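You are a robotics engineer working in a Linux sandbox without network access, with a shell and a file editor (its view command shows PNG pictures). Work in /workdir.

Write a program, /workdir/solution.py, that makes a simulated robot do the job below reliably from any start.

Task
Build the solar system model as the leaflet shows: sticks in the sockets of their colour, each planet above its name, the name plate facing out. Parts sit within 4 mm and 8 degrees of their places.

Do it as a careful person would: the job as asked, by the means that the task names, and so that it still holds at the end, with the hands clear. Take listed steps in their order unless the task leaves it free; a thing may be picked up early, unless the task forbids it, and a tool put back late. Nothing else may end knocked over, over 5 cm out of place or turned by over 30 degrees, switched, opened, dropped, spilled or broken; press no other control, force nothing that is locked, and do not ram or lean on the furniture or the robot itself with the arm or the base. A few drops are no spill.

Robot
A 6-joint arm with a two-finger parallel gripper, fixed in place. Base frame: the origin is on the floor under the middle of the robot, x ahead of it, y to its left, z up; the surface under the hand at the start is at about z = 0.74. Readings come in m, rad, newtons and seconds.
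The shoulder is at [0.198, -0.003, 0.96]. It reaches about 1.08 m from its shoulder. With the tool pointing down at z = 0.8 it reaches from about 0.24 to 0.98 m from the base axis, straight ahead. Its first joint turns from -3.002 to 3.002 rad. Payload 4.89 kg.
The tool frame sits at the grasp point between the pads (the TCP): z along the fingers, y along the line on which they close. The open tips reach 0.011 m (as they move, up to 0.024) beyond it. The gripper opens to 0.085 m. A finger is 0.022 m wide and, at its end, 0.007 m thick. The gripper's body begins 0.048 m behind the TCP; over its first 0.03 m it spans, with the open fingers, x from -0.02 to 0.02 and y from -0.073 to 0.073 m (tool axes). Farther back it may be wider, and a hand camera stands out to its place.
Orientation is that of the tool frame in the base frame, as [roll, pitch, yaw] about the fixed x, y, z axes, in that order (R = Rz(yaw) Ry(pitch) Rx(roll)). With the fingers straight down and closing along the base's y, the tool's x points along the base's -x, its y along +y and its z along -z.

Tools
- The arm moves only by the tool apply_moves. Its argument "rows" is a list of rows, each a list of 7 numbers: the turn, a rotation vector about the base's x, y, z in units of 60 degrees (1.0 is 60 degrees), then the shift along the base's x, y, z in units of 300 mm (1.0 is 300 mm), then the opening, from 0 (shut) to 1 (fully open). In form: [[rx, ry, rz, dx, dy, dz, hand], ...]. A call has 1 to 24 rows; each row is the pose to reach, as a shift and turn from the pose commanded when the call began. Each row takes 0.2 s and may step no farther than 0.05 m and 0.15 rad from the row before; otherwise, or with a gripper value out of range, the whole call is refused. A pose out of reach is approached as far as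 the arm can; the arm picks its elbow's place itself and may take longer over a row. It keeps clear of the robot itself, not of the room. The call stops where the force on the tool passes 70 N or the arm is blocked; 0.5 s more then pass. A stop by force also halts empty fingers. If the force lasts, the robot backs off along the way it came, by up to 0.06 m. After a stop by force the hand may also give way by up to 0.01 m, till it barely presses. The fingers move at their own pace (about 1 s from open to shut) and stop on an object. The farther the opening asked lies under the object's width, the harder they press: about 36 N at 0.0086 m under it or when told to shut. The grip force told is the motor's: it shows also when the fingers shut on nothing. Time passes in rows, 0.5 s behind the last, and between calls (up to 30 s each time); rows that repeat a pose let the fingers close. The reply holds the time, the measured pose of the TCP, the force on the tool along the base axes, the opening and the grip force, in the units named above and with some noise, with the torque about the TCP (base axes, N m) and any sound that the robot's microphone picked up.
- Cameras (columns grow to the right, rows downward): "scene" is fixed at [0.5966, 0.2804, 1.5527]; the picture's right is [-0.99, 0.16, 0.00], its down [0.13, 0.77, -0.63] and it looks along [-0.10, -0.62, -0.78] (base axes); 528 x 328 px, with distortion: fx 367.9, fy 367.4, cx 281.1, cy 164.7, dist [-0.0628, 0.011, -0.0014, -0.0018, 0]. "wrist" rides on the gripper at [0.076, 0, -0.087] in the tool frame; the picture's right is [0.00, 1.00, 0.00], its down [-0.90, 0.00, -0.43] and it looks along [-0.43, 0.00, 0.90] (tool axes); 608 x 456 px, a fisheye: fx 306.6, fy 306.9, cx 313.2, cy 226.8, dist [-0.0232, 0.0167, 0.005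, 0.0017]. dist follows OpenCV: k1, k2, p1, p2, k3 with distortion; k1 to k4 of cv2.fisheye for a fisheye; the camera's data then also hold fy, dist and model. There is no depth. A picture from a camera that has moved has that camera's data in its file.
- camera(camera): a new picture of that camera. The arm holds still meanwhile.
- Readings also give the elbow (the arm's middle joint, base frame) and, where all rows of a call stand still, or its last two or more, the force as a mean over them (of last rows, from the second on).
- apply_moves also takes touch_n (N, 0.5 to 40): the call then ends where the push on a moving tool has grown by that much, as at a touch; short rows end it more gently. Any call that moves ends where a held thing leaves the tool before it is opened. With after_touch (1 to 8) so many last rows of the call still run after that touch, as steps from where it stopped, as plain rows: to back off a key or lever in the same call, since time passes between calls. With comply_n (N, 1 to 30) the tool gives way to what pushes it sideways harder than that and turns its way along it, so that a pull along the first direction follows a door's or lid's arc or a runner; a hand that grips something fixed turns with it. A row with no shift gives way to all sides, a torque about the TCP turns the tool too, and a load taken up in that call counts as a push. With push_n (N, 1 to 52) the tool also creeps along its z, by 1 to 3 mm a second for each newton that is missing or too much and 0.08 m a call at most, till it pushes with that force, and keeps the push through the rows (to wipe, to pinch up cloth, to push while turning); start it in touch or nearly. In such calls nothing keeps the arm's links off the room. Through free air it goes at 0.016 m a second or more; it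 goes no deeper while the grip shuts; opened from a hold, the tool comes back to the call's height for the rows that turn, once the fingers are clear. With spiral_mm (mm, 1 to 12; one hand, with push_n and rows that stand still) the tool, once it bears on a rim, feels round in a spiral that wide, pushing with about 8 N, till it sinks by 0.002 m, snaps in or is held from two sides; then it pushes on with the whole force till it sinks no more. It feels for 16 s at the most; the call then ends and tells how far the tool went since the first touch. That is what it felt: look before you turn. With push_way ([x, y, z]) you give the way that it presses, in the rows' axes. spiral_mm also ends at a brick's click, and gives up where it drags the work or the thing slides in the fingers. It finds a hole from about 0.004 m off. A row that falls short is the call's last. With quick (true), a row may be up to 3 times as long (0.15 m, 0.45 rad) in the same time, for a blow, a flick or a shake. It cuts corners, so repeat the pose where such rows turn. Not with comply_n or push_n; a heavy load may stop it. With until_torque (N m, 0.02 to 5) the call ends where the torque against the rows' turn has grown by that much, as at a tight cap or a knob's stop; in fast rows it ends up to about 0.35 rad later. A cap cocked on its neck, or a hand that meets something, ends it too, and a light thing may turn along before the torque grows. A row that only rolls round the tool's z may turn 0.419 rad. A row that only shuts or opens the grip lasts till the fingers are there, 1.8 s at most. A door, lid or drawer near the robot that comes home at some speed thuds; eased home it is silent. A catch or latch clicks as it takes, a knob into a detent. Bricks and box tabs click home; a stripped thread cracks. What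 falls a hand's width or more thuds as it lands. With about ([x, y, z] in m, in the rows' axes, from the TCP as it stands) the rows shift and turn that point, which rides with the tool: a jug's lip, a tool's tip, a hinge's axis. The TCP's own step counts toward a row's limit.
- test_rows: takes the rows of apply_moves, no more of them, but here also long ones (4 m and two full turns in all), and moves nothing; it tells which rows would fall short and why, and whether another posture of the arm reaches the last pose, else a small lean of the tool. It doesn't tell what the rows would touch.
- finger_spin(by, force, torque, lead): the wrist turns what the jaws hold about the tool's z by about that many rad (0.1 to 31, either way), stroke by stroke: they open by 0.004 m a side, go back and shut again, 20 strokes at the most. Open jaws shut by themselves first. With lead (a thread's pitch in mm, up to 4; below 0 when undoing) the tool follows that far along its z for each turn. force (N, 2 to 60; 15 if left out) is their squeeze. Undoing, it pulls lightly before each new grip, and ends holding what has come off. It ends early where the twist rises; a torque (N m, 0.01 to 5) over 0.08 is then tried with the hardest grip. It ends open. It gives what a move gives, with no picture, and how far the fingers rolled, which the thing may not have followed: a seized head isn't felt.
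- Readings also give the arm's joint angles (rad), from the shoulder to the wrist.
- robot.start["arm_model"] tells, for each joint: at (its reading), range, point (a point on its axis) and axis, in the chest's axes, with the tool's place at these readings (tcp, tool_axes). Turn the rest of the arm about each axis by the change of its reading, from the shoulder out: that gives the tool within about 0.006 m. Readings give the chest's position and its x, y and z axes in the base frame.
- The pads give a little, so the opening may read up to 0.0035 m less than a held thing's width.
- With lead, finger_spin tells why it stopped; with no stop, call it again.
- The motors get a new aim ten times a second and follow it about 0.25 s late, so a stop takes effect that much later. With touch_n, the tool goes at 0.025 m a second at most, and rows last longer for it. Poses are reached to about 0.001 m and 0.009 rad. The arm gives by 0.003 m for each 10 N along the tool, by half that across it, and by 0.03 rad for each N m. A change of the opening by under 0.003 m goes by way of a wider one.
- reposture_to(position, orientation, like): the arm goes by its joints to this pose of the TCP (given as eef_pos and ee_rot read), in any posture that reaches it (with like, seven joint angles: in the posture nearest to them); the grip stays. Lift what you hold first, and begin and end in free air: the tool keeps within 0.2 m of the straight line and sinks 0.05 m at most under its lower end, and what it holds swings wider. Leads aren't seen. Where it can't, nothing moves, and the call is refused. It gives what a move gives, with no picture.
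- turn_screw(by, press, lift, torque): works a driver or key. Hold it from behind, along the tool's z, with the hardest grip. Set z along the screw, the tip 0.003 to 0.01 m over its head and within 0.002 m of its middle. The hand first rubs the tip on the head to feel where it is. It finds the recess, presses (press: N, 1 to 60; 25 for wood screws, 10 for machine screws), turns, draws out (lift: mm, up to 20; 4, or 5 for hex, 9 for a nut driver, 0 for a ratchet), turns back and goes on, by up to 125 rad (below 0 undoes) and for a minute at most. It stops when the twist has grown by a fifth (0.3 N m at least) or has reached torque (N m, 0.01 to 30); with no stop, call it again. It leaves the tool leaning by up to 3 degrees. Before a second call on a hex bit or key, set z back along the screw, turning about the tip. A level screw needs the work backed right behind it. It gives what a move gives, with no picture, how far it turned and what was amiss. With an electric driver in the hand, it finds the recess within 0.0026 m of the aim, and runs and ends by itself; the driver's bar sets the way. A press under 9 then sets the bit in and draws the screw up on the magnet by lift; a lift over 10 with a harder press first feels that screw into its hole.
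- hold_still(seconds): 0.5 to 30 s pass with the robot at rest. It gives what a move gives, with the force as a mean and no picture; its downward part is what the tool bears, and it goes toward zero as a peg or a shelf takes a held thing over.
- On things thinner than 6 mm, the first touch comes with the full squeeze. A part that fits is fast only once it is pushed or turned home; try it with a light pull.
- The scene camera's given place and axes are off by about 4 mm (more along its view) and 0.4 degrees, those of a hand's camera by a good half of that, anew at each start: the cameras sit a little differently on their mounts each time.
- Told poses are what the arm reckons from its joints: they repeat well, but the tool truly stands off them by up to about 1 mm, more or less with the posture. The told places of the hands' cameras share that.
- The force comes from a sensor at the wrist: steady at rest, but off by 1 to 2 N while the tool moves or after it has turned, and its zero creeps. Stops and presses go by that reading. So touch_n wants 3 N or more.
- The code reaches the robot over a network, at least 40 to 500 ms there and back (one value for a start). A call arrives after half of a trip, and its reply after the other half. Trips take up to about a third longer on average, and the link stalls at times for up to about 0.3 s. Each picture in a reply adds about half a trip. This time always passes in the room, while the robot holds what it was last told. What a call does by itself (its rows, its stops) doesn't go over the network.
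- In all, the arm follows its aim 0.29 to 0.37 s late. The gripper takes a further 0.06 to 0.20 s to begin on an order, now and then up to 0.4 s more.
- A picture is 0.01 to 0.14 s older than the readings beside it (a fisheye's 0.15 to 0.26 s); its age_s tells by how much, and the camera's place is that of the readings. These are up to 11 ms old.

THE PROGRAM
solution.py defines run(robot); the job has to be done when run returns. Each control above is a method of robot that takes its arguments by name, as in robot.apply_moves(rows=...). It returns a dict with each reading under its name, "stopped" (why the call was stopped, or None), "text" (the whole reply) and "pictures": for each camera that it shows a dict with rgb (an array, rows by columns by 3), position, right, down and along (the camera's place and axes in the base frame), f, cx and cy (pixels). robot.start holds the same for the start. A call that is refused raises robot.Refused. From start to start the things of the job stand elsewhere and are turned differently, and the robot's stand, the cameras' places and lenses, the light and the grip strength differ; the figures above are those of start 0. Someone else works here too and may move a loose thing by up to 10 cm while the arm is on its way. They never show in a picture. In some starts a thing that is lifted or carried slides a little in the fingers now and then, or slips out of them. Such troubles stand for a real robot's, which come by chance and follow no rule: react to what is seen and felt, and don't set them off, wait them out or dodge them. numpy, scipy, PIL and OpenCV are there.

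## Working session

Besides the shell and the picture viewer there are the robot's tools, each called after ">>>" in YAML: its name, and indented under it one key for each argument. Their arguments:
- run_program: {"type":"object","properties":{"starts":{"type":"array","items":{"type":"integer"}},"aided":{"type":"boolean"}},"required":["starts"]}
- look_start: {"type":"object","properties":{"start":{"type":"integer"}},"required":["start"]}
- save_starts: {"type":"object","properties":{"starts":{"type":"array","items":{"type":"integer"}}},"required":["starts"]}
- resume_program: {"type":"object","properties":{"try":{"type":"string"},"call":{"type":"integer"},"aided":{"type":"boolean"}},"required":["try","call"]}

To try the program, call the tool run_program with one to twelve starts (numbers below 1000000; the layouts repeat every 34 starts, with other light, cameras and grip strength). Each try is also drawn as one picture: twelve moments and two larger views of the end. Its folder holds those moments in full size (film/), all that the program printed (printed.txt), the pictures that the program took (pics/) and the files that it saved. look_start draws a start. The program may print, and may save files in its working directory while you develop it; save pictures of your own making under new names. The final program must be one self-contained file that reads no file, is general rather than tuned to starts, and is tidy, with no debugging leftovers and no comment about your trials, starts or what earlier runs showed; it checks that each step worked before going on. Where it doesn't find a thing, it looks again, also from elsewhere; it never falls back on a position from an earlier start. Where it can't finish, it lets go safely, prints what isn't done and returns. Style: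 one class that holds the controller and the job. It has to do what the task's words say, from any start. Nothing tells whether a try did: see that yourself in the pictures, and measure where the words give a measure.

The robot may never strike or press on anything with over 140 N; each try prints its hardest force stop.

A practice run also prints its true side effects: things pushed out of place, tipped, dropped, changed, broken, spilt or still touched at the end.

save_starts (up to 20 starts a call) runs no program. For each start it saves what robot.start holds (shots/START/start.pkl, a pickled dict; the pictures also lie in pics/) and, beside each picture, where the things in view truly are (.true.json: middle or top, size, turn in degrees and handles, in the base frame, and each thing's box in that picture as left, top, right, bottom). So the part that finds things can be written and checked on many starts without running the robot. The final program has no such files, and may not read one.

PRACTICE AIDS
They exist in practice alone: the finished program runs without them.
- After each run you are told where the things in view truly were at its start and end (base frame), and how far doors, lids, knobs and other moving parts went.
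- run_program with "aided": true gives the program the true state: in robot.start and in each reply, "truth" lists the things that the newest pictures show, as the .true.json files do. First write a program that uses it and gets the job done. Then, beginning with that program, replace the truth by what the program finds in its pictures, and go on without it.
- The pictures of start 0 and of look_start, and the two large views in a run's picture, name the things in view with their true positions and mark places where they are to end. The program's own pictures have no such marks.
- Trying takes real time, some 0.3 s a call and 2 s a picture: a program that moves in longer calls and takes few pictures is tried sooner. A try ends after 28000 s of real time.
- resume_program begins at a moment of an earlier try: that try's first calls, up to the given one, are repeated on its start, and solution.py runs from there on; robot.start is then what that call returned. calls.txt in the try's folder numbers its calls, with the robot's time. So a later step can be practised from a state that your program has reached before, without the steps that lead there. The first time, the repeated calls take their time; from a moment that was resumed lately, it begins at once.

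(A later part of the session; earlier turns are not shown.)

```bash
cd /workdir; ./sm.sh 023_start58 023_start117 023_start107 023_start110; cat > pl.sh <<'E'
#!/bin/bash
# log of one part: pl.sh RUN NAME [nth] [lines]
awk -v N="$2" -v K="${3:-1}" 'index($0,"=== install " N){n++} n==K{print} n==K&&index($0,"=== end"){exit}' runs/$1/log.txt | grep -v "\] find \|unreachable\|candidate\|marks\|  base \|  over " | sed 's/array//; s/np.float64//; s/  */ /g' | cut -c1-175 | head -${4:-60}
E
chmod +x pl.sh; ./pl.sh 023_start107 Jupiter 1 40; ./pl.sh 023_start117 Sun 1 45
```

```text
023_start58 1420 s
  Mercury@437 153s ok grips3 down2 touch1 chk1 
  Earth@590 150s ok grips3 down2 touch1 chk1 
  Venus@740 114s ok grips2 down0 touch1 chk1 look
  Saturn@854 201s ok grips4 down2 touch1 chk1 look
  Sun@1255 78s ok grips1 down0 touch2 chk1 
023_start117 2163 s
  blue stick of Neptune@236 204s ok grips3 down1 touch2 chk5 look
  blue stick of Uranus@440 140s ok grips2 down0 touch3 chk4 R:heard: thud', 'stopped in row 21: the h lost look
  Mercury@633 124s ok grips3 down2 touch1 chk1 
  Saturn@828 76s ok grips2 down1 touch1 chk1 
  white stick of Sun@1035 176s ok grips3 down1 touch1 chk1 R:heard: thud', 'stopped in row 16: the h lost look clear
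  Sun@1268 235s FAIL grips1 down0 touch7 chk4 look look look look
  name plate@1503 287s ok grips4 down0 touch1 chk1 lost R:stopped in row 1: the held thing left t look lost R:stopped in row 1: the held thing left t look R:stopped in row 14: the held thing left  lost look
  Sun@1806 159s FAIL grips0 down0 touch0 chk0 look look look look look
  Sun@1985 157s FAIL grips0 down0 touch0 chk0 look look look look look
023_start107 2077 s
  Mercury@402 188s ok grips4 down3 touch1 chk1 clear
  Jupiter@710 367s FAIL grips2 down0 touch0 chk0 R:heard: thud', 'stopped in row 14: the h lost look R:heard: thud', 'stopped in row 11: the h lost R:heard: thud, thud'] look look look look look look
  Neptune@1077 190s ok grips4 down2 touch1 chk1 R:heard: thud', 'stopped in row 9: the he lost look
  name plate@1437 208s ok grips1 down0 touch1 chk1 clear look clear look
  Jupiter@1665 166s FAIL grips0 down0 touch0 chk0 look look look look
  Jupiter@1854 200s FAIL grips0 down0 touch0 chk0 look look look look look
023_start110 1724 s
  Mercury@415 212s ok grips4 down3 touch1 chk1 
  Saturn@711 118s ok grips3 down2 touch1 chk1 
  Jupiter@829 342s ok grips6 down2 touch2 chk5 look R:stopped in row 8: the held thing left t lost look look
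  Neptune@1171 200s ok grips4 down2 touch1 chk1 R:heard: thud', 'stopped in row 14: the h lost look
  name plate@1546 152s ok grips2 down0 touch1 chk1 lost R:stopped in row 1: the held thing left t look
[710s v79] === install Jupiter
[716s v80] refit Jupiter 1 [ 0.3456 -0.3712 0.7609] [0. 0. 1.] True 0.8125 0.5127
[719s v81] refit Jupiter 2 [ 0.3456 -0.3705 0.7627] [0. 0. 1.] True 0.7708 0.5379
[724s v81] grip Jupiter [ 0.3456 -0.3705 0.7722] (([0., 0., 0.]), (-1.0471975511965976)) room 0.0365 gap 0.0600 direct True [ 0. 0. -1.]
[724s v82] hover [ 0.3456 -0.3703 0.7627] [ 0.0001 0.0002 -0. ] [0. 0. 1.] 0.7083 0.5825
[729s v82] at grip [0.0003 0.0005 0.0002] [-0.4, -0.1, 0.1]
[732s v82] shut 0.0471 [-0.3, -0.1, 0.4]
[737s v82] reply ['heard: thud', 'stopped in row 14: the held thing left the tool; the commanded pose is now the measured one']
[737s v82] lost Jupiter [ 0.3825 -0.2412 0.9278]
[785s v91] refit Jupiter 1 [ 0.3583 -0.3242 0.7607] [0. 0. 1.] True 0.7292 0.5433
[788s v92] refit Jupiter 2 [ 0.3581 -0.325 0.7627] [0. 0. 1.] True 0.6562 0.6082
[793s v92] grip Jupiter [ 0.3581 -0.325 0.7722] (([0., 0., 0.]), (1.0471975511965976)) room 0.0277 gap 0.0600 direct True [ 0. 0. -1.]
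[793s v93] hover [ 0.3586 -0.3249 0.7627] [ 0.0005 0.0001 -0. ] [0. 0. 1.] 0.6667 0.5630
[798s v93] at grip [-0.0002 0.0007 0.0001] [0.0, 0.0, 0.1]
[800s v93] shut 0.0471 [0.2, 0.2, 0.1]
[806s v93] reply ['heard: thud', 'stopped in row 11: the held thing left the tool; the commanded pose is now the measured one']
[806s v93] lost Jupiter [ 0.3768 -0.2594 0.9277]
[807s v93] reply ['heard: thud, thud']
[938s v118] refit Jupiter 1 [0.3594 0.4143 0.7695] [0.936 0.0549 0.3478] False 0.3171 0.0215
[981s v127] refit Jupiter 1 [ 0.3414 -0.1403 0.7658] [-0.5966 0.1189 0.7937] True 0.4428 0.0324
[981s v127] refit Jupiter 1 [ 0.4124 -0.2164 0.7701] [0. 0. 1.] False 0.3139 0.1227
[984s v128] refit Jupiter 2 [ 0.4168 -0.2191 0.7669] [0. 0. 1.] False 0.3269 0.0949
[1077s v145] refit Jupiter 1 [0.3522 0.4121 0.7675] [0.9642 0.0171 0.2647] False 0.4368 0.0436
[1077s v145] === end Jupiter False real 894
[1268s v168] === install Sun
[1274s v169] refit Sun 1 [ 0.2951 -0.6381 0.7656] [0. 0. 1.] False 0.8542 0.5655
[1276s v170] refit Sun 2 [ 0.2953 -0.6382 0.7658] [0. 0. 1.] False 0.8646 0.3829
[1280s v171] refit Sun 3 [ 0.2954 -0.6382 0.766 ] [0. 0. 1.] False 0.8125 0.2833
[1285s v172] refit Sun 4 [ 0.2955 -0.6379 0.7662] [0. 0. 1.] False 0.7292 0.2600
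[1295s v173] refit Sun 5 [ 0.2954 -0.638 0.7661] [0. 0. 1.] False 0.7250 0.2883
[1301s v173] grip Sun [ 0.2954 -0.638 0.7741] (([0., 0., 0.]), (-2.356194490192345)) room 0.0156 gap 0.0680 direct True [ 0. 0. -1.]
[1301s v174] hover [ 0.2955 -0.6379 0.7661] [ 0.0001 0.0001 -0. ] [0. 0. 1.] 0.9167 0.4255
[1306s v174] at grip [ 0.0003 0.0002 -0.0002] [0.3, 0.3, 0.7]
[1308s v174] shut 0.0548 [-0.1, -0.1, 0.3]
[1316s v174] seat Sun [ 0.5946 -0.306 0.9063] (([0., 0., 0.]), (-2.356194490192345)) room 0.0215
[1316s v175] held [-0.0003 0.0003 0.0111] [-0. -0. -0.] 0.8684 0.2856
[1316s v175] support [ 0.0022 0.0022 -0.0001] [0.0305 0.0268 0.9992] 0.9348 0.6443
[1322s v175] touch [ 0.0002 -0.0004 0.0153] [-1.2, -1.1, 1.4]
[1324s v175] push [ 0.0001 -0.0008 0.015 ] [-0.8, 0.3, 7.1]
[1328s v175] touch [0.0012 0.0007 0.0151] [-0.1, -1.0, 0.6]
[1330s v175] push [0.0009 0.0009 0.0148] [0.8, -0.5, 6.9]
[1333s v175] touch [-0.001 -0.0019 0.0152] [-1.3, -0.1, 2.1]
[1335s v175] push [-0.0013 -0.0024 0.0149] [0.1, -0.3, 7.1]
[1339s v175] touch [ 0.0019 -0.0018 0.0151] [0.1, 0.3, 0.9]
[1341s v175] push [ 0.0016 -0.0018 0.0149] [0.5, -1.0, 7.3]
[1344s v175] touch [-0.0014 0.0007 0.0153] [-0.5, 0.8, 1.0]
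[1346s v175] push [-0.0014 0.0007 0.0151] [0.1, -0.3, 7.2]
[1350s v175] touch [0.0034 0.0025 0.0153] [0.5, -0.6, 1.6]
[1352s v175] push [0.0034 0.0024 0.015 ] [1.3, -0.3, 7.3]
[1358s v175] touch [-0.002 -0.0034 -0.0007] [-0.4, 1.1, 0.2]
[1362s v176] check Sun [-0.0034 -0.0033 0.0002] [0. 0. 1.] 0.8958 0.4369
[1366s v177] check Sun [-0.0029 -0.003 -0. ] [0. 0. 1.] 0.8333 0.2122
[1371s v178] check Sun [-0.0035 -0.0036 0.0002] [0. 0. 1.] 0.7708 0.4330
[1379s v179] check Sun [-0.0034 -0.0031 -0.0004] [0. 0. 1.] 0.9583 0.3476
[1503s v211] === end Sun False real 1255
```

```bash
cd /workdir && ./pl.sh 023_start117 "name plate" 1 40; echo; ./pl.sh 023_start110 "name plate" 1 20; echo; ./pl.sh 023_start107 "name plate" 1 30; echo; ./pl.sh 023_start117 "blue stick of Neptune" 1 40
```

```text
[1503s v211] === install name plate
[1533s v216] shape name plate 5 [ 0.7044 -0.0225 0.7646] [ 0.0345 -0.0342 0.9988] 0.84 0.59 | [ 0.7044 -0.0225 0.7646] [ 0.0336 -0.0326 0.9989] 0.83 0.59 | [ 0.705 -0.0233 0.7
[1533s v216] ink [0.2357 0.075 0.1278 0.1 ]
[1537s v216] grip name plate [ 0.7044 -0.0224 0.794 ] (([0., 0., 0.]), (-2.4487871771742884)) room 0.0100 gap 0.0170 direct True [ 0.0049 0.0507 -0.9987]
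[1537s v217] hover [ 0.7044 -0.0231 0.7646] [ 0.0001 -0.0007 0. ] [ 0.0354 -0.0332 0.9988] 0.9375 0.7998
[1541s v217] at grip [0.0004 0.0001 0.0004] [-0.1, -0.5, 0.7]
[1542s v217] shut 0.0048 [-0.1, -0.9, 1.0]
[1544s v217] lost name plate [ 0.7049 -0.0225 0.8192]
[1545s v217] reply ['stopped in row 1: the held thing left the tool; the commanded pose is now the measured one']
[1607s v229] shape name plate 5 [ 0.7047 -0.0239 0.7646] [-0.0069 0.0136 0.9999] 0.74 0.54 | [ 0.7048 -0.024 0.7646] [-0.0102 0.0165 0.9998] 0.74 0.54 | [ 0.7048 -0.024 0.7647
[1607s v229] ink [0.0609 0.2146 0.1 0.0415]
[1612s v229] grip name plate [ 0.7048 -0.0239 0.794 ] (([0., 0., 0.]), (0.6936435176120578)) room 0.0101 gap 0.0170 direct True [-0.0032 0.0152 -0.9999]
[1612s v230] hover [ 0.704 -0.0241 0.7646] [-0.0008 -0.0001 -0. ] [-0.0088 0.0163 0.9998] 0.9786 0.6729
[1616s v230] at grip [ 0.0002 -0.0006 -0.0004] [-0.1, 0.3, -0.6]
[1618s v230] shut 0.0048 [-0.1, 0.9, 0.1]
[1619s v230] lost name plate [ 0.7048 -0.0244 0.8185]
[1620s v230] reply ['stopped in row 1: the held thing left the tool; the commanded pose is now the measured one']
[1680s v242] shape name plate 5 [ 0.7047 -0.0232 0.7645] [ 0.004 -0.0033 1. ] 0.71 0.49 | [ 0.7048 -0.0232 0.7645] [0.0021 0.0002 1. ] 0.70 0.50 | [ 0.7047 -0.0231 0.7646] [-0
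[1680s v242] ink [0.0815 0.2065 0.1 0.0492]
[1685s v242] grip name plate [ 0.7047 -0.0232 0.7939] (([0., 0., 0.]), (0.6971850927280113)) room 0.0099 gap 0.0170 direct True [-0.0009 -0.0063 -1. ]
[1685s v243] hover [ 0.7045 -0.0229 0.7645] [-0.0003 0.0003 -0. ] [ 0.0034 -0.0023 1. ] 0.9714 0.5831
[1689s v243] at grip [-0.0003 0.0001 -0.0001] [0.0, -0.5, -0.2]
[1691s v243] shut 0.0048 [0.3, -1.1, 0.1]
[1696s v243] reply ['stopped in row 14: the held thing left the tool; the commanded pose is now the measured one']
[1696s v243] lost name plate [ 0.5666 -0.1684 0.8761]
[1763s v256] shape name plate 5 [ 0.629 -0.0991 0.7633] [-0.1625 -0.1351 0.9774] 0.78 0.56 | [ 0.629 -0.0991 0.7633] [-0.1625 -0.1353 0.9774] 0.79 0.55 | [ 0.629 -0.0991 0.763
[1763s v256] ink [0.0323 0.2324 0.0284 0.0554]
[1767s v256] grip name plate [ 0.6251 -0.103 0.7922] (([ 0.1229, -0.1239, 0. ]), (-2.3605092614374694)) room 0.0128 gap 0.0170 direct True [-0.0378 -0.0191 -0.9991]
[1767s v257] hover [ 0.6287 -0.1 0.7633] [-0.0003 -0.0009 -0. ] [-0.1647 -0.134 0.9772] 0.8667 0.5895
[1772s v257] at grip [0.0003 0.0006 0.0002] [-1.0, -0.3, -0.2]
[1773s v257] shut 0.0048 [-0.5, -0.1, -0.1]
[1778s v257] seat name plate [ 0.5092 -0.2261 0.8042] (([-0.0283, 0.026 , 0. ]), (-2.3134645993420797)) room 0.0052
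[1778s v258] held [-0.0009 0.0004 0.0057] [ 0.0008 -0.0243 0.0018] 0.9211 0.5505
[1783s v258] touch [-0.0004 -0.0004 0.005 ] [-0.3, 0.0, -0.9]
[1785s v258] push [ 0.0003 0.0002 -0.0021] [-0.6, 0.4, 6.9]
[1790s v259] check name plate [ 0.0005 0.0007 -0. ] [ 0.0009 -0.005 1. ] 1.0000 0.7053
[1790s v259] === end name plate True real 1469

[1546s v173] === install name plate
[1578s v178] shape name plate 5 [ 0.6812 -0.158 0.7655] [ 0.0107 -0.0016 0.9999] 0.93 0.60 | [ 0.6812 -0.158 0.7655] [ 0.0093 -0.0003 1. ] 0.93 0.60 | [ 0.6812 -0.158 0.7656] 
[1578s v178] ink [0.099 0.209 0.1 0.1 ]
[1583s v178] grip name plate [ 0.6812 -0.1579 0.7949] (([0., 0., 0.]), (-2.4159910027160483)) room 0.0103 gap 0.0170 direct True [ 0.0068 0.0091 -0.9999]
[1583s v179] hover [ 0.6811 -0.1578 0.7655] [-0.0001 0.0001 -0. ] [ 0.0121 -0.0035 0.9999] 1.0000 0.7613
[1588s v179] at grip [ 0. -0.0002 0.0001] [0.1, -0.2, 0.6]
[1589s v179] shut 0.0047 [-0.2, 0.2, 0.6]
[1591s v179] lost name plate [ 0.6811 -0.1578 0.8192]
[1592s v179] reply ['stopped in row 1: the held thing left the tool; the commanded pose is now the measured one']
[1667s v191] shape name plate 5 [ 0.6811 -0.1579 0.7657] [ 0.0026 -0.0062 1. ] 0.88 0.59 | [ 0.6811 -0.1579 0.7657] [ 0.0027 -0.0061 1. ] 0.85 0.59 | [ 0.6811 -0.1579 0.7657] 
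[1667s v191] ink [0.0688 0.2172 0.1 0.0904]
[1672s v191] grip name plate [ 0.6811 -0.1579 0.7951] (([0., 0., 0.]), (0.7261268351801075)) room 0.0105 gap 0.0170 direct True [ 0.0017 -0.0065 -1. ]
[1672s v192] hover [ 0.6809 -0.1578 0.7657] [-0.0002 0.0001 -0. ] [ 0.0044 -0.0074 1. ] 1.0000 0.6186
[1677s v192] at grip [0.0005 0.0003 0.0006] [0.0, 0.2, 0.1]
[1679s v192] shut 0.0047 [0.0, 0.1, 0.1]
[1686s v192] seat name plate [ 0.4705 -0.3197 0.8061] (([-0.0008, 0.0009, 0. ]), (0.7504803700355422)) room 0.0042
[1686s v193] held [-0.0005 0.0003 0.0001] [-0.0002 -0.0091 0.0006] 0.8620 0.5944
[1692s v193] touch [-0.0004 0.0001 -0. ] [0.1, 0.0, 0.5]
[1698s v194] check name plate [-0.0008 -0.0011 -0.0001] [ 0.0125 -0.007 0.9999] 1.0000 0.6970
[1698s v194] === end name plate True real 1316

[1437s v186] === install name plate
[1463s v189] shape name plate 3 [0.3662 0.4274 0.7648] [0.0013 0.0014 1. ] 0.83 0.67 | [0.3662 0.4274 0.7648] [0.0012 0.0013 1. ] 0.81 0.67 | [0.338 0.4394 0.794 ] [ 0.0359 -0
[1463s v189] ink [0.1 0.0533 0.1 0.1 ]
[1463s v189] clear away Jupiter
[1468s v190] refit Jupiter 1 [0.3548 0.4202 0.7683] [0.9955 0.0226 0.0916] False 0.4894 0.0133
[1536s v201] shape name plate 3 [0.3662 0.4274 0.765 ] [-0.0016 -0.0019 1. ] 0.81 0.69 | [0.3662 0.4274 0.765 ] [-0.0012 -0.002 1. ] 0.79 0.69 | [0.3412 0.4398 0.7931] [-0.020
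[1536s v201] ink [0.1 0.0639 0.1 0.0997]
[1536s v201] clear away Jupiter
[1541s v202] refit Jupiter 1 [0.3583 0.4149 0.7675] [0.9887 0.0575 0.1387] False 0.3468 0.0008
[1541s v202] refit Jupiter 1 [0.4056 0.3729 0.7715] [0. 0. 1.] False 0.3111 0.1051
[1614s v215] shape name plate 5 [0.366 0.4277 0.765 ] [0.0138 0.0071 0.9999] 0.85 0.65 | [0.366 0.4277 0.765 ] [0.0135 0.007 0.9999] 0.85 0.65 | [0.366 0.4277 0.765 ] [0.0101 
[1614s v215] ink [0.2513 0.0982 0.0765 0.1 ]
[1619s v215] grip name plate [0.366 0.4277 0.7944] (([0., 0., 0.]), (-1.5506881324625224)) room 0.0098 gap 0.0170 direct True [ 0.0065 0.0124 -0.9999]
[1619s v216] hover [0.3661 0.4275 0.765 ] [ 0.0001 -0.0002 0. ] [0.0108 0.0068 0.9999] 1.0000 0.8546
[1624s v216] at grip [-0. 0.0008 -0.0002] [-0.3, -0.2, 0.6]
[1625s v216] shut 0.0048 [-0.3, 0.0, 0.2]
[1632s v216] seat name plate [0.2915 0.1735 0.8045] (([ 0.0068, -0. , 0. ]), (-1.5779523952924204)) room 0.0033
[1632s v217] held [-0.0006 -0.0001 0.0009] [-0.0017 -0.01 -0.0007] 0.7568 0.5629
[1638s v217] touch [0. 0.0002 0.0065] [0.0, -0.3, 0.1]
[1640s v217] push [-0.0002 -0.0002 0.0001] [0.2, -0.6, -0.2]
[1645s v218] check name plate [ 0.0001 0.0007 -0. ] [-0.0065 -0.0014 1. ] 0.9375 0.7095
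[1645s v218] === end name plate True real 1283

[236s v31] === install blue stick of Neptune
[241s v31] grip blue stick of Neptune [ 0.7579 -0.0489 0.849 ] (([0., 0., 0.]), (1.5707963267948966)) room 0.0400 gap 0.0200 direct True [ 0. 0. -1.]
[241s v32] hover [ 0.7586 -0.0498 0.8025] [ 0.0007 -0.0008 -0. ] [-0.0033 -0.0014 1. ] 1.0000 0.4497
[245s v32] at grip [ 0.0004 -0.0003 0.0001] [-0.3, -0.1, 0.3]
[247s v32] shut 0.0081 [0.0, 0.0, 0.4]
[254s v32] seat blue stick of Neptune [ 0.7042 -0.3461 0.8594] (([-0.0014, 0. , 0. ]), (1.5707963267948966)) room 0.0400
[254s v33] held [-0.0025 0.0005 0.0065] [-0.0045 -0.0403 0.0001] 0.7654 0.4213
[260s v33] touch [0.0002 0. 0.013 ] [-0.6, -0.4, 0.4]
[263s v33] push [ 0.0005 -0.0001 0.013 ] [-2.0, 0.7, 8.2]
[267s v34] check blue stick of Neptune [-0.0002 -0.0014 -0. ] [ 0.0017 -0.0206 0.9998] 0.3088 0.0674
[276s v35] check blue stick of Neptune [ 0.0005 -0.0006 -0. ] [ 0.0067 -0.009 0.9999] 0.3636 -0.0208
[284s v36] check blue stick of Neptune [0.0014 0.0002 0. ] [0.0208 0.0068 0.9998] 0.2663 0.0106
[288s v37] check blue stick of Neptune [ 0.0006 0.0004 -0. ] [0.0085 0.005 1. ] 0.1787 0.0784
[351s v50] shape blue stick of Neptune 5 [ 0.6856 -0.3024 0.7734] [ 0.3576 -0.9102 0.209 ] 0.75 0.52 | [ 0.6856 -0.3024 0.7733] [ 0.3574 -0.9101 0.2097] 0.76 0.53 | [ 0.6855 -
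[357s v50] grip blue stick of Neptune [ 0.6856 -0.3024 0.7817] (([0., 0., 0.]), (-1.1959606573438601)) room 0.0104 gap 0.0200 direct False [ 0.2089 0. -0.9779]
[357s v51] hover [ 0.6854 -0.3025 0.7733] [-0.0002 -0.0001 0. ] [ 0.3633 -0.9079 0.2093] 0.9286 0.5483
[361s v51] at grip [0.0003 0.0006 0.0003] [-1.0, 0.4, 2.1]
[363s v51] shut 0.0078 [0.2, -0.7, -0.1]
[372s v51] set down blue stick of Neptune False [0.8108 0.1167 0.753 ] (([0.1822, 0.1052, 0. ]), (-1.0471975511965976)) 0.0329 [ 1. -0. 0.0011]
[376s v51] down [ 0.0001 -0.0004 0.0142] [-0.2, 0.0, 0.1] True
[404s v56] shape blue stick of Neptune 5 [0.8095 0.1189 0.758 ] [ 0.502 -0.8635 0.0482] 0.50 0.10 | [0.8095 0.119 0.758 ] [ 0.5024 -0.8632 0.0495] 0.50 0.10 | [0.8106 0.117 0.
[409s v56] grip blue stick of Neptune [0.7886 0.1551 0.7679] (([-0.4533, -0.2621, 0. ]), (-1.0464632078083593)) room 0.0400 gap 0.0200 direct True [ 0.8662 -0. -0.4997]
[409s v57] hover [0.8109 0.1165 0.7434] [ 0.0003 -0.0005 -0. ] [-0.5012 0.8653 0.0041] 1.0000 0.5529
[416s v57] at grip [-0.0006 -0.0001 -0.002 ] [0.2, -0.4, 1.9]
[417s v57] shut 0.0081 [-1.7, 0.1, 2.5]
[427s v57] seat blue stick of Neptune [ 0.693 -0.3656 0.8574] (([ 0.9059, -0.523 , 0. ]), (-2.0943951023931957)) room 0.0112
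[427s v58] held [-0.0009 0.0001 0.0005] [-0.0014 0.0009 -0.0025] 0.9167 0.5049
[435s v58] touch [ 0.0001 -0.0002 0.0002] [0.1, -1.0, 1.0]
[440s v59] check blue stick of Neptune [-0.0001 -0.0005 -0. ] [-0.0028 -0.0063 1. ] 0.7500 0.5334
[440s v59] === end blue stick of Neptune True real 365
```

```bash
cd /workdir && ./pl.sh 023_start58 Venus 1 10; ./pl.sh 023_start58 Saturn 1 24 | grep -v "at grip\|shut"; echo; ./pl.sh 023_start110 Jupiter 1 70 | grep -v "at grip\|refit.* [2345] "; echo; ./pl.sh 023_start117 "blue stick of Uranus" 1 30;  ./pl.sh 023_start117 "white stick" 1 30 | grep -v "at grip"
```

```text
[740s v70] === install Venus
[745s v71] refit Venus 1 [ 0.282 -0.4171 0.7601] [0. 0. 1.] True 1.0000 0.6739
[748s v72] refit Venus 2 [ 0.2821 -0.4171 0.7596] [0. 0. 1.] True 0.9375 0.4654
[754s v72] grip Venus [ 0.2821 -0.4171 0.7731] (([0., 0., 0.]), (-0.5235987755982994)) room 0.0160 gap 0.0400 direct True [ 0. 0. -1.]
[754s v73] hover [ 0.2823 -0.4172 0.7596] [ 0.0002 -0. 0. ] [0. 0. 1.] 0.9583 0.5150
[759s v73] at grip [0.0007 0.0001 0.0003] [0.6, 0.3, 1.2]
[761s v73] shut 0.0000 [0.8, 0.4, 1.4]
[817s v82] refit Venus 1 [ 0.2259 -0.4026 0.7603] [0. 0. 1.] True 1.0000 0.7277
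[821s v83] refit Venus 2 [ 0.2261 -0.4026 0.7596] [0. 0. 1.] True 0.9561 0.5756
[827s v83] grip Venus [ 0.2261 -0.4026 0.7731] (([0., 0., 0.]), (1.3089969389957472)) room 0.0114 gap 0.0400 direct True [ 0. 0. -1.]
[854s v86] === install Saturn
[858s v87] refit Saturn 1 [ 0.4855 -0.5071 0.758 ] [-0.757 -0.0108 -0.6534] True 0.8182 0.6669
[867s v88] refit Saturn 2 [ 0.4855 -0.5071 0.7582] [-0.7628 -0.0266 -0.6461] True 0.7686 0.4246
[874s v88] grip Saturn [ 0.4842 -0.5072 0.7742] (([ 0.0121, -0.3489, 0. ]), (0.03480603116920089)) room 0.0138 gap 0.0574 direct False [ 0.866 -0. -0.5 ]
[874s v89] hover [ 0.4863 -0.507 0.7582] [ 0.0008 0.0001 -0. ] [-0.7628 -0.0265 -0.6461] 0.6866 0.3498
[892s v89] set down Saturn False [ 0.1528 -0.571 0.7663] (([ 1.0313, -0.1818, 0. ]), (-1.7453292519943295)) 0.0400 [-0.7688 -0. 0.6395]
[897s v89] down [ 0.0001 -0.0004 -0.0028] [-0.2, -0.3, 0.8] False
[906s v90] refit Saturn 1 [ 0.1541 -0.5561 0.7614] [ 0.2353 -0.736 0.6348] False 0.3881 0.0432
[906s v90] refit Saturn 1 [ 0.1589 -0.5824 0.7569] [ 0.2955 -0.406 0.8647] False 0.9434 0.6311
[915s v91] refit Saturn 2 [ 0.1588 -0.5817 0.758 ] [ 0.2992 -0.4471 0.843 ] True 0.7573 0.6141
[920s v91] grip Saturn [ 0.1591 -0.5822 0.7652] (([0.2176, 0.1456, 0. ]), (-4.122708826271066)) room 0.0321 gap 0.0574 direct False [ 0.2924 -0. -0.9563]
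[920s v92] hover [ 0.1534 -0.5827 0.758 ] [-0.0054 -0.001 -0. ] [ 0.2992 -0.4471 0.843 ] 0.3777 0.1776
[972s v101] refit Saturn 1 [ 0.1594 -0.5821 0.7572] [ 0.2535 -0.4274 0.8678] False 0.9216 0.6533
[975s v102] refit Saturn 2 [ 0.1589 -0.582 0.7585] [ 0.2774 -0.443 0.8525] False 0.8707 0.5395
[981s v103] refit Saturn 3 [ 0.1589 -0.5819 0.7583] [ 0.2804 -0.4509 0.8474] True 0.8263 0.5650
[989s v103] grip Saturn [ 0.1598 -0.5833 0.7656] (([0.2964, 0.1844, 0. ]), (-1.014394289548464)) room 0.0400 gap 0.0574 direct False [-0.2079 0. -0.9781]
[989s v104] hover [ 0.1589 -0.582 0.7583] [-0. -0.0001 -0. ] [ 0.2804 -0.4509 0.8474] 0.8462 0.5996
[1002s v104] set down Saturn False [ 0.1539 -0.5731 0.7701] (([-0.1814, -0.1047, 0. ]), (-1.0471975511965974)) 0.0400 [0.0012 0. 1. ]
[1007s v104] down [ 0.0011 -0.0003 -0.0049] [0.0, -0.2, 0.6] True
[1014s v105] refit Saturn 1 [ 0.157 -0.576 0.7557] [ 0. -0. 1.] True 0.7083 0.5947

[829s v83] === install Jupiter
[834s v84] refit Jupiter 1 [ 0.3025 -0.5769 0.7651] [0. 0. 1.] True 0.8542 0.6065
[843s v85] grip Jupiter [ 0.303 -0.5769 0.7793] (([0., 0., 0.]), (-3.403392041388943)) room 0.0133 gap 0.0600 direct True [ 0. 0. -1.]
[843s v86] hover [ 0.3005 -0.5736 0.7698] [-0.0025 0.0033 0. ] [0. 0. 1.] 0.4972 0.4725
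[888s v95] refit Jupiter 1 [ 0.309 -0.5753 0.7664] [0. 0. 1.] True 0.7292 0.6967
[896s v96] grip Jupiter [ 0.3089 -0.5751 0.7788] (([0., 0., 0.]), (0.0)) room 0.0126 gap 0.0600 direct True [ 0. 0. -1.]
[896s v97] hover [ 0.3118 -0.575 0.7693] [0.0029 0.0001 0. ] [0. 0. 1.] 0.4317 0.4561
[904s v97] shut 0.0468 [0.5, -0.2, 0.1]
[908s v97] reply ['stopped in row 8: the held thing left the tool; the commanded pose is now the measured one']
[908s v97] lost Jupiter [ 0.3278 -0.5698 0.9276]
[958s v106] refit Jupiter 1 [ 0.3099 -0.5755 0.7665] [0. 0. 1.] True 0.7292 0.7071
[966s v107] grip Jupiter [ 0.3098 -0.5753 0.7781] (([0., 0., 0.]), (0.0)) room 0.0134 gap 0.0600 direct True [ 0. 0. -1.]
[966s v108] hover [ 0.3124 -0.5755 0.7686] [ 0.0026 -0.0002 -0. ] [0. 0. 1.] 0.4548 0.4851
[974s v108] shut 0.0460 [0.3, 0.8, 3.0]
[980s v108] seat Jupiter [ 0.5818 -0.4894 0.8698] (([0., 0., 0.]), (1.1102230246251565e-16)) room 0.0197
[980s v109] held [ 0.0004 -0.0003 0.0011] [-0. -0. 0.] 0.4848 0.2232
[980s v109] support [-0.0005 -0.0001 -0. ] [-0.0093 -0.0129 0.9999] 0.6905 0.5221
[987s v109] touch [ 0. -0. 0.0072] [-0.5, 0.0, 0.0]
[990s v109] push [ 0.0008 -0.0002 0.0068] [-0.2, -0.1, 7.5]
[996s v110] check Jupiter [-0.0007 -0.0009 -0. ] [0. 0. 1.] 0.2809 -0.0007
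[1000s v111] check Jupiter [ 0.0028 -0.0014 0.0001] [0. 0. 1.] 0.2929 -0.0180
[1006s v112] check Jupiter [ 0.0003 0.0019 -0.0001] [0. 0. 1.] 0.2035 0.0181
[1012s v113] check Jupiter [-0.0021 -0.0004 0.0002] [0. 0. 1.] 0.3366 0.0072
[1053s v122] refit Jupiter 1 [ 0.442 -0.5184 0.7642] [-0.5549 -0.4888 0.6732] False 0.8542 0.5184
[1064s v123] grip Jupiter [ 0.442 -0.5184 0.7731] (([0., 0., 0.]), (0.736599010754448)) room 0.0101 gap 0.0600 direct False [ 0.766 -0. -0.6428]
[1064s v124] hover [ 0.4406 -0.5195 0.7636] [-0.0014 -0.0011 0. ] [-0.5638 -0.5113 0.6487] 0.5208 0.4824
[1072s v124] shut 0.0460 [-0.1, 0.0, -0.1]
[1083s v124] set down Jupiter False [ 0.1316 -0.6754 0.7703] (([0.8594, 0.1515, 0. ]), (-1.396263401595464)) 0.0344 [ 0.0077 -0. 1. ]
[1084s v124] down [ 0.0005 -0.0003 0.0128] [0.2, -0.6, 0.8] False
[1092s v125] refit Jupiter 1 [ 0.1271 -0.6731 0.775 ] [ 0.146 -0.5854 0.7975] False 0.3071 0.0367
[1092s v125] refit Jupiter 1 [ 0.1273 -0.6571 0.7627] [ 0.1127 -0.7403 0.6627] False 0.7708 0.3969
[1106s v126] grip Jupiter [ 0.1271 -0.6569 0.7731] (([0., 0., 0.]), (-4.54263429250472)) room 0.0250 gap 0.0600 direct False [ 0.7431 -0. -0.6691]
[1106s v127] hover [ 0.1272 -0.6564 0.7635] [ 0.0002 0.0005 -0. ] [ 0.1262 -0.7364 0.6647] 0.6458 0.4668
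[1113s v127] shut 0.0460 [0.1, -0.3, 0.4]
[1120s v127] set down Jupiter False [ 0.1234 -0.6658 0.7701] (([-0.2865, -0.7872, 0. ]), (-3.490658503988659)) 0.0329 [-0.0059 -0. 1. ]
[1124s v127] down [ 0.0001 -0.0005 -0.0007] [0.3, -0.1, 0.4] False
[1132s v128] refit Jupiter 1 [ 0.1304 -0.6687 0.7615] [0. 0. 1.] True 0.8333 0.4157
[1140s v129] grip Jupiter [ 0.1311 -0.6687 0.7727] (([0., 0., 0.]), (-3.6651914291880923)) room 0.0277 gap 0.0600 direct True [ 0. 0. -1.]
[1140s v130] hover [ 0.1306 -0.6687 0.7632] [-0.0006 0. -0. ] [0. 0. 1.] 0.5417 0.4202
[1148s v130] shut 0.0473 [-0.2, 0.2, 0.0]
[1158s v130] seat Jupiter [ 0.5807 -0.4896 0.8697] (([0., 0., 0.]), (-3.6651914291880923)) room 0.0197
[1158s v131] held [-0.0005 -0.0001 -0.0001] [-0. 0. -0.] 0.6667 0.7102
[1158s v131] support [0. 0.0001 0. ] [-0.0077 -0.0085 0.9999] 0.6667 0.5912
[1166s v131] touch [-0. -0.0001 -0.0011] [0.0, 0.3, 1.0]
[1171s v132] check Jupiter [ 0.0018 -0.0015 -0.0002] [0. 0. 1.] 0.6042 0.6024
[1171s v132] === end Jupiter True real 946

[440s v59] === install blue stick of Uranus
[445s v59] grip blue stick of Uranus [ 0.755 -0.1232 0.849 ] (([0., 0., 0.]), (-2.879793265790644)) room 0.0199 gap 0.0200 direct True [ 0. 0. -1.]
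[445s v60] hover [ 0.7561 -0.1235 0.8025] [ 0.0011 -0.0003 -0. ] [ 0.0021 -0.0029 1. ] 0.8409 0.4231
[449s v60] at grip [ 0. -0.0002 0.0001] [0.5, 1.0, -0.4]
[450s v60] shut 0.0081 [0.0, 1.2, -0.9]
[456s v60] reply ['heard: thud', 'stopped in row 21: the held thing left the tool; the commanded pose is now the measured one']
[456s v60] lost blue stick of Uranus [ 0.4975 -0.3523 0.9626]
[460s v61] check blue stick of Uranus [ 0.0011 -0.0003 -0. ] [ 0.0183 -0.0049 0.9998] 0.4257 0.0065
[468s v62] check blue stick of Uranus [0.0006 0.0002 0. ] [0.0118 0.0024 0.9999] 0.3731 -0.0374
[470s v63] check blue stick of Uranus [-0.0008 0.0006 -0. ] [-0.0095 0.0052 0.9999] 0.4081 -0.0227
[535s v76] shape blue stick of Uranus 5 [ 0.5395 -0.3485 0.762 ] [-0.5543 -0.8323 0. ] 0.78 0.36 | [ 0.5395 -0.3485 0.762 ] [-0.5537 -0.8327 -0.0002] 0.77 0.36 | [ 0.5395 -0.3
[541s v76] grip blue stick of Uranus [ 0.5102 -0.3926 0.779 ] (([ 0.8723, -0.5794, 0. ]), (-2.157154631120177)) room 0.0063 gap 0.0200 direct True [-0.5008 -0. -0.8655]
[541s v77] hover [ 0.5398 -0.3488 0.7621] [ 0.0003 -0.0003 0. ] [-0.553 -0.8332 -0.0031] 0.9286 0.4691
[547s v77] ground [-0.0004 0.0005 0.0012] [-0.5, 0.9, 0.9]
[548s v77] at grip [-0.0004 0.0003 0.0012] [0.1, 0.3, 0.8]
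[549s v77] shut 0.0081 [-0.7, 0.6, 0.6]
[556s v77] seat blue stick of Uranus [ 0.5063 -0.3363 0.8656] (([-0.4564, 0.2635, 0. ]), (-2.09439472199102)) room 0.0400
[556s v78] held [-0.0001 0.0007 0.0016] [-0.005 -0.0193 0.0027] 0.9318 0.4839
[563s v78] touch [ 0.0004 -0.0006 0.0173] [-1.1, -0.2, -0.2]
[565s v78] push [ 0.0003 -0.0005 0.0173] [-1.1, -0.7, 7.2]
[568s v78] touch [0.0011 0.0015 0.0176] [0.0, -0.5, 1.2]
[570s v78] push [0.0013 0.0014 0.0175] [-1.4, 0.0, 9.3]
[576s v78] touch [-0.0004 -0.0014 -0.0024] [-0.1, -1.3, 0.4]
[580s v79] check blue stick of Uranus [ 0.0003 0.0004 -0. ] [0.0053 0.006 1. ] 0.8864 0.4592
[580s v79] === end blue stick of Uranus True real 468
[1035s v137] === install white stick of Sun
[1040s v137] grip white stick of Sun [ 0.8095 -0.1493 0.869 ] (([0., 0., 0.]), (-1.0471975511965976)) room 0.0400 gap 0.0240 direct True [ 0. 0. -1.]
[1040s v138] hover [ 0.81 -0.1497 0.8126] [ 0.0005 -0.0004 0. ] [ 0.0046 -0.0004 1. ] 0.9348 0.5829
[1045s v138] shut 0.0118 [-0.3, 1.0, -0.3]
[1051s v138] reply ['heard: thud', 'stopped in row 16: the held thing left the tool; the commanded pose is now the measured one']
[1051s v138] lost white stick of Sun [ 0.6287 -0.2799 0.9978]
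[1118s v151] shape white stick of Sun 5 [ 0.6688 -0.2205 0.7634] [ 0.8761 0.4821 -0.0022] 0.76 0.65 | [ 0.6688 -0.2205 0.7634] [ 0.8761 0.4821 -0.0023] 0.77 0.65 | [ 0.6688 -0
[1118s v151] clear away ring
[1125s v151] grip ring [ 0.628 -0.2113 0.8673] (([0., 0., 0.]), (-1.431443908426782)) room 0.0070 gap 0.0714 direct True [ 0.0127 -0. -0.9999]
[1125s v152] hover [ 0.6282 -0.2114 0.854 ] [ 0.0002 -0.0001 0. ] [-0.002 0.0138 0.9999] 0.9062 0.8132
[1131s v152] shut 0.0585 [0.4, 0.7, 1.4]
[1140s v152] set down ring False [0.8101 0.1178 0.7569] (([0.0125, 0.0022, 0. ]), (-1.396263401595464)) 0.0400 [-0.0012 0. 1. ]
[1144s v152] down [0. 0.0001 0.0042] [0.3, 0.2, -0.3] True
[1169s v157] shape white stick of Sun 5 [ 0.669 -0.2203 0.7635] [-0.8757 -0.4828 0.0015] 0.80 0.62 | [ 0.6689 -0.2203 0.7635] [-0.8759 -0.4824 0.0019] 0.80 0.62 | [ 0.669 -0.2
[1181s v157] grip white stick of Sun [ 0.7217 -0.1912 0.7812] (([-0.2527, 0.4586, 0. ]), (-2.6379336151540222)) room 0.0052 gap 0.0180 direct True [ 0.8666 -0. -0.499 ]
[1181s v158] hover [ 0.6686 -0.2207 0.7635] [-0.0003 -0.0004 0. ] [-0.8763 -0.4817 -0.0011] 0.9464 0.6508
[1187s v158] shut 0.0118 [-0.2, 0.5, 0.4]
[1198s v158] seat white stick of Sun [ 0.6118 -0.3004 0.8835] (([-0.2709, 1.011 , 0. ]), (0.2617993877991495)) room 0.0121
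[1198s v159] held [-0.0027 0.0003 0. ] [-0.0001 -0.0207 -0. ] 0.8158 0.5303
[1206s v159] touch [ 0.0004 -0.0001 -0.0015] [-1.1, 1.0, 0.9]
[1211s v160] check white stick of Sun [ 0.0003 -0.0006 0. ] [ 0.0028 -0.0033 1. ] 0.8085 0.5564
[1211s v160] === end white stick of Sun True real 1025
```

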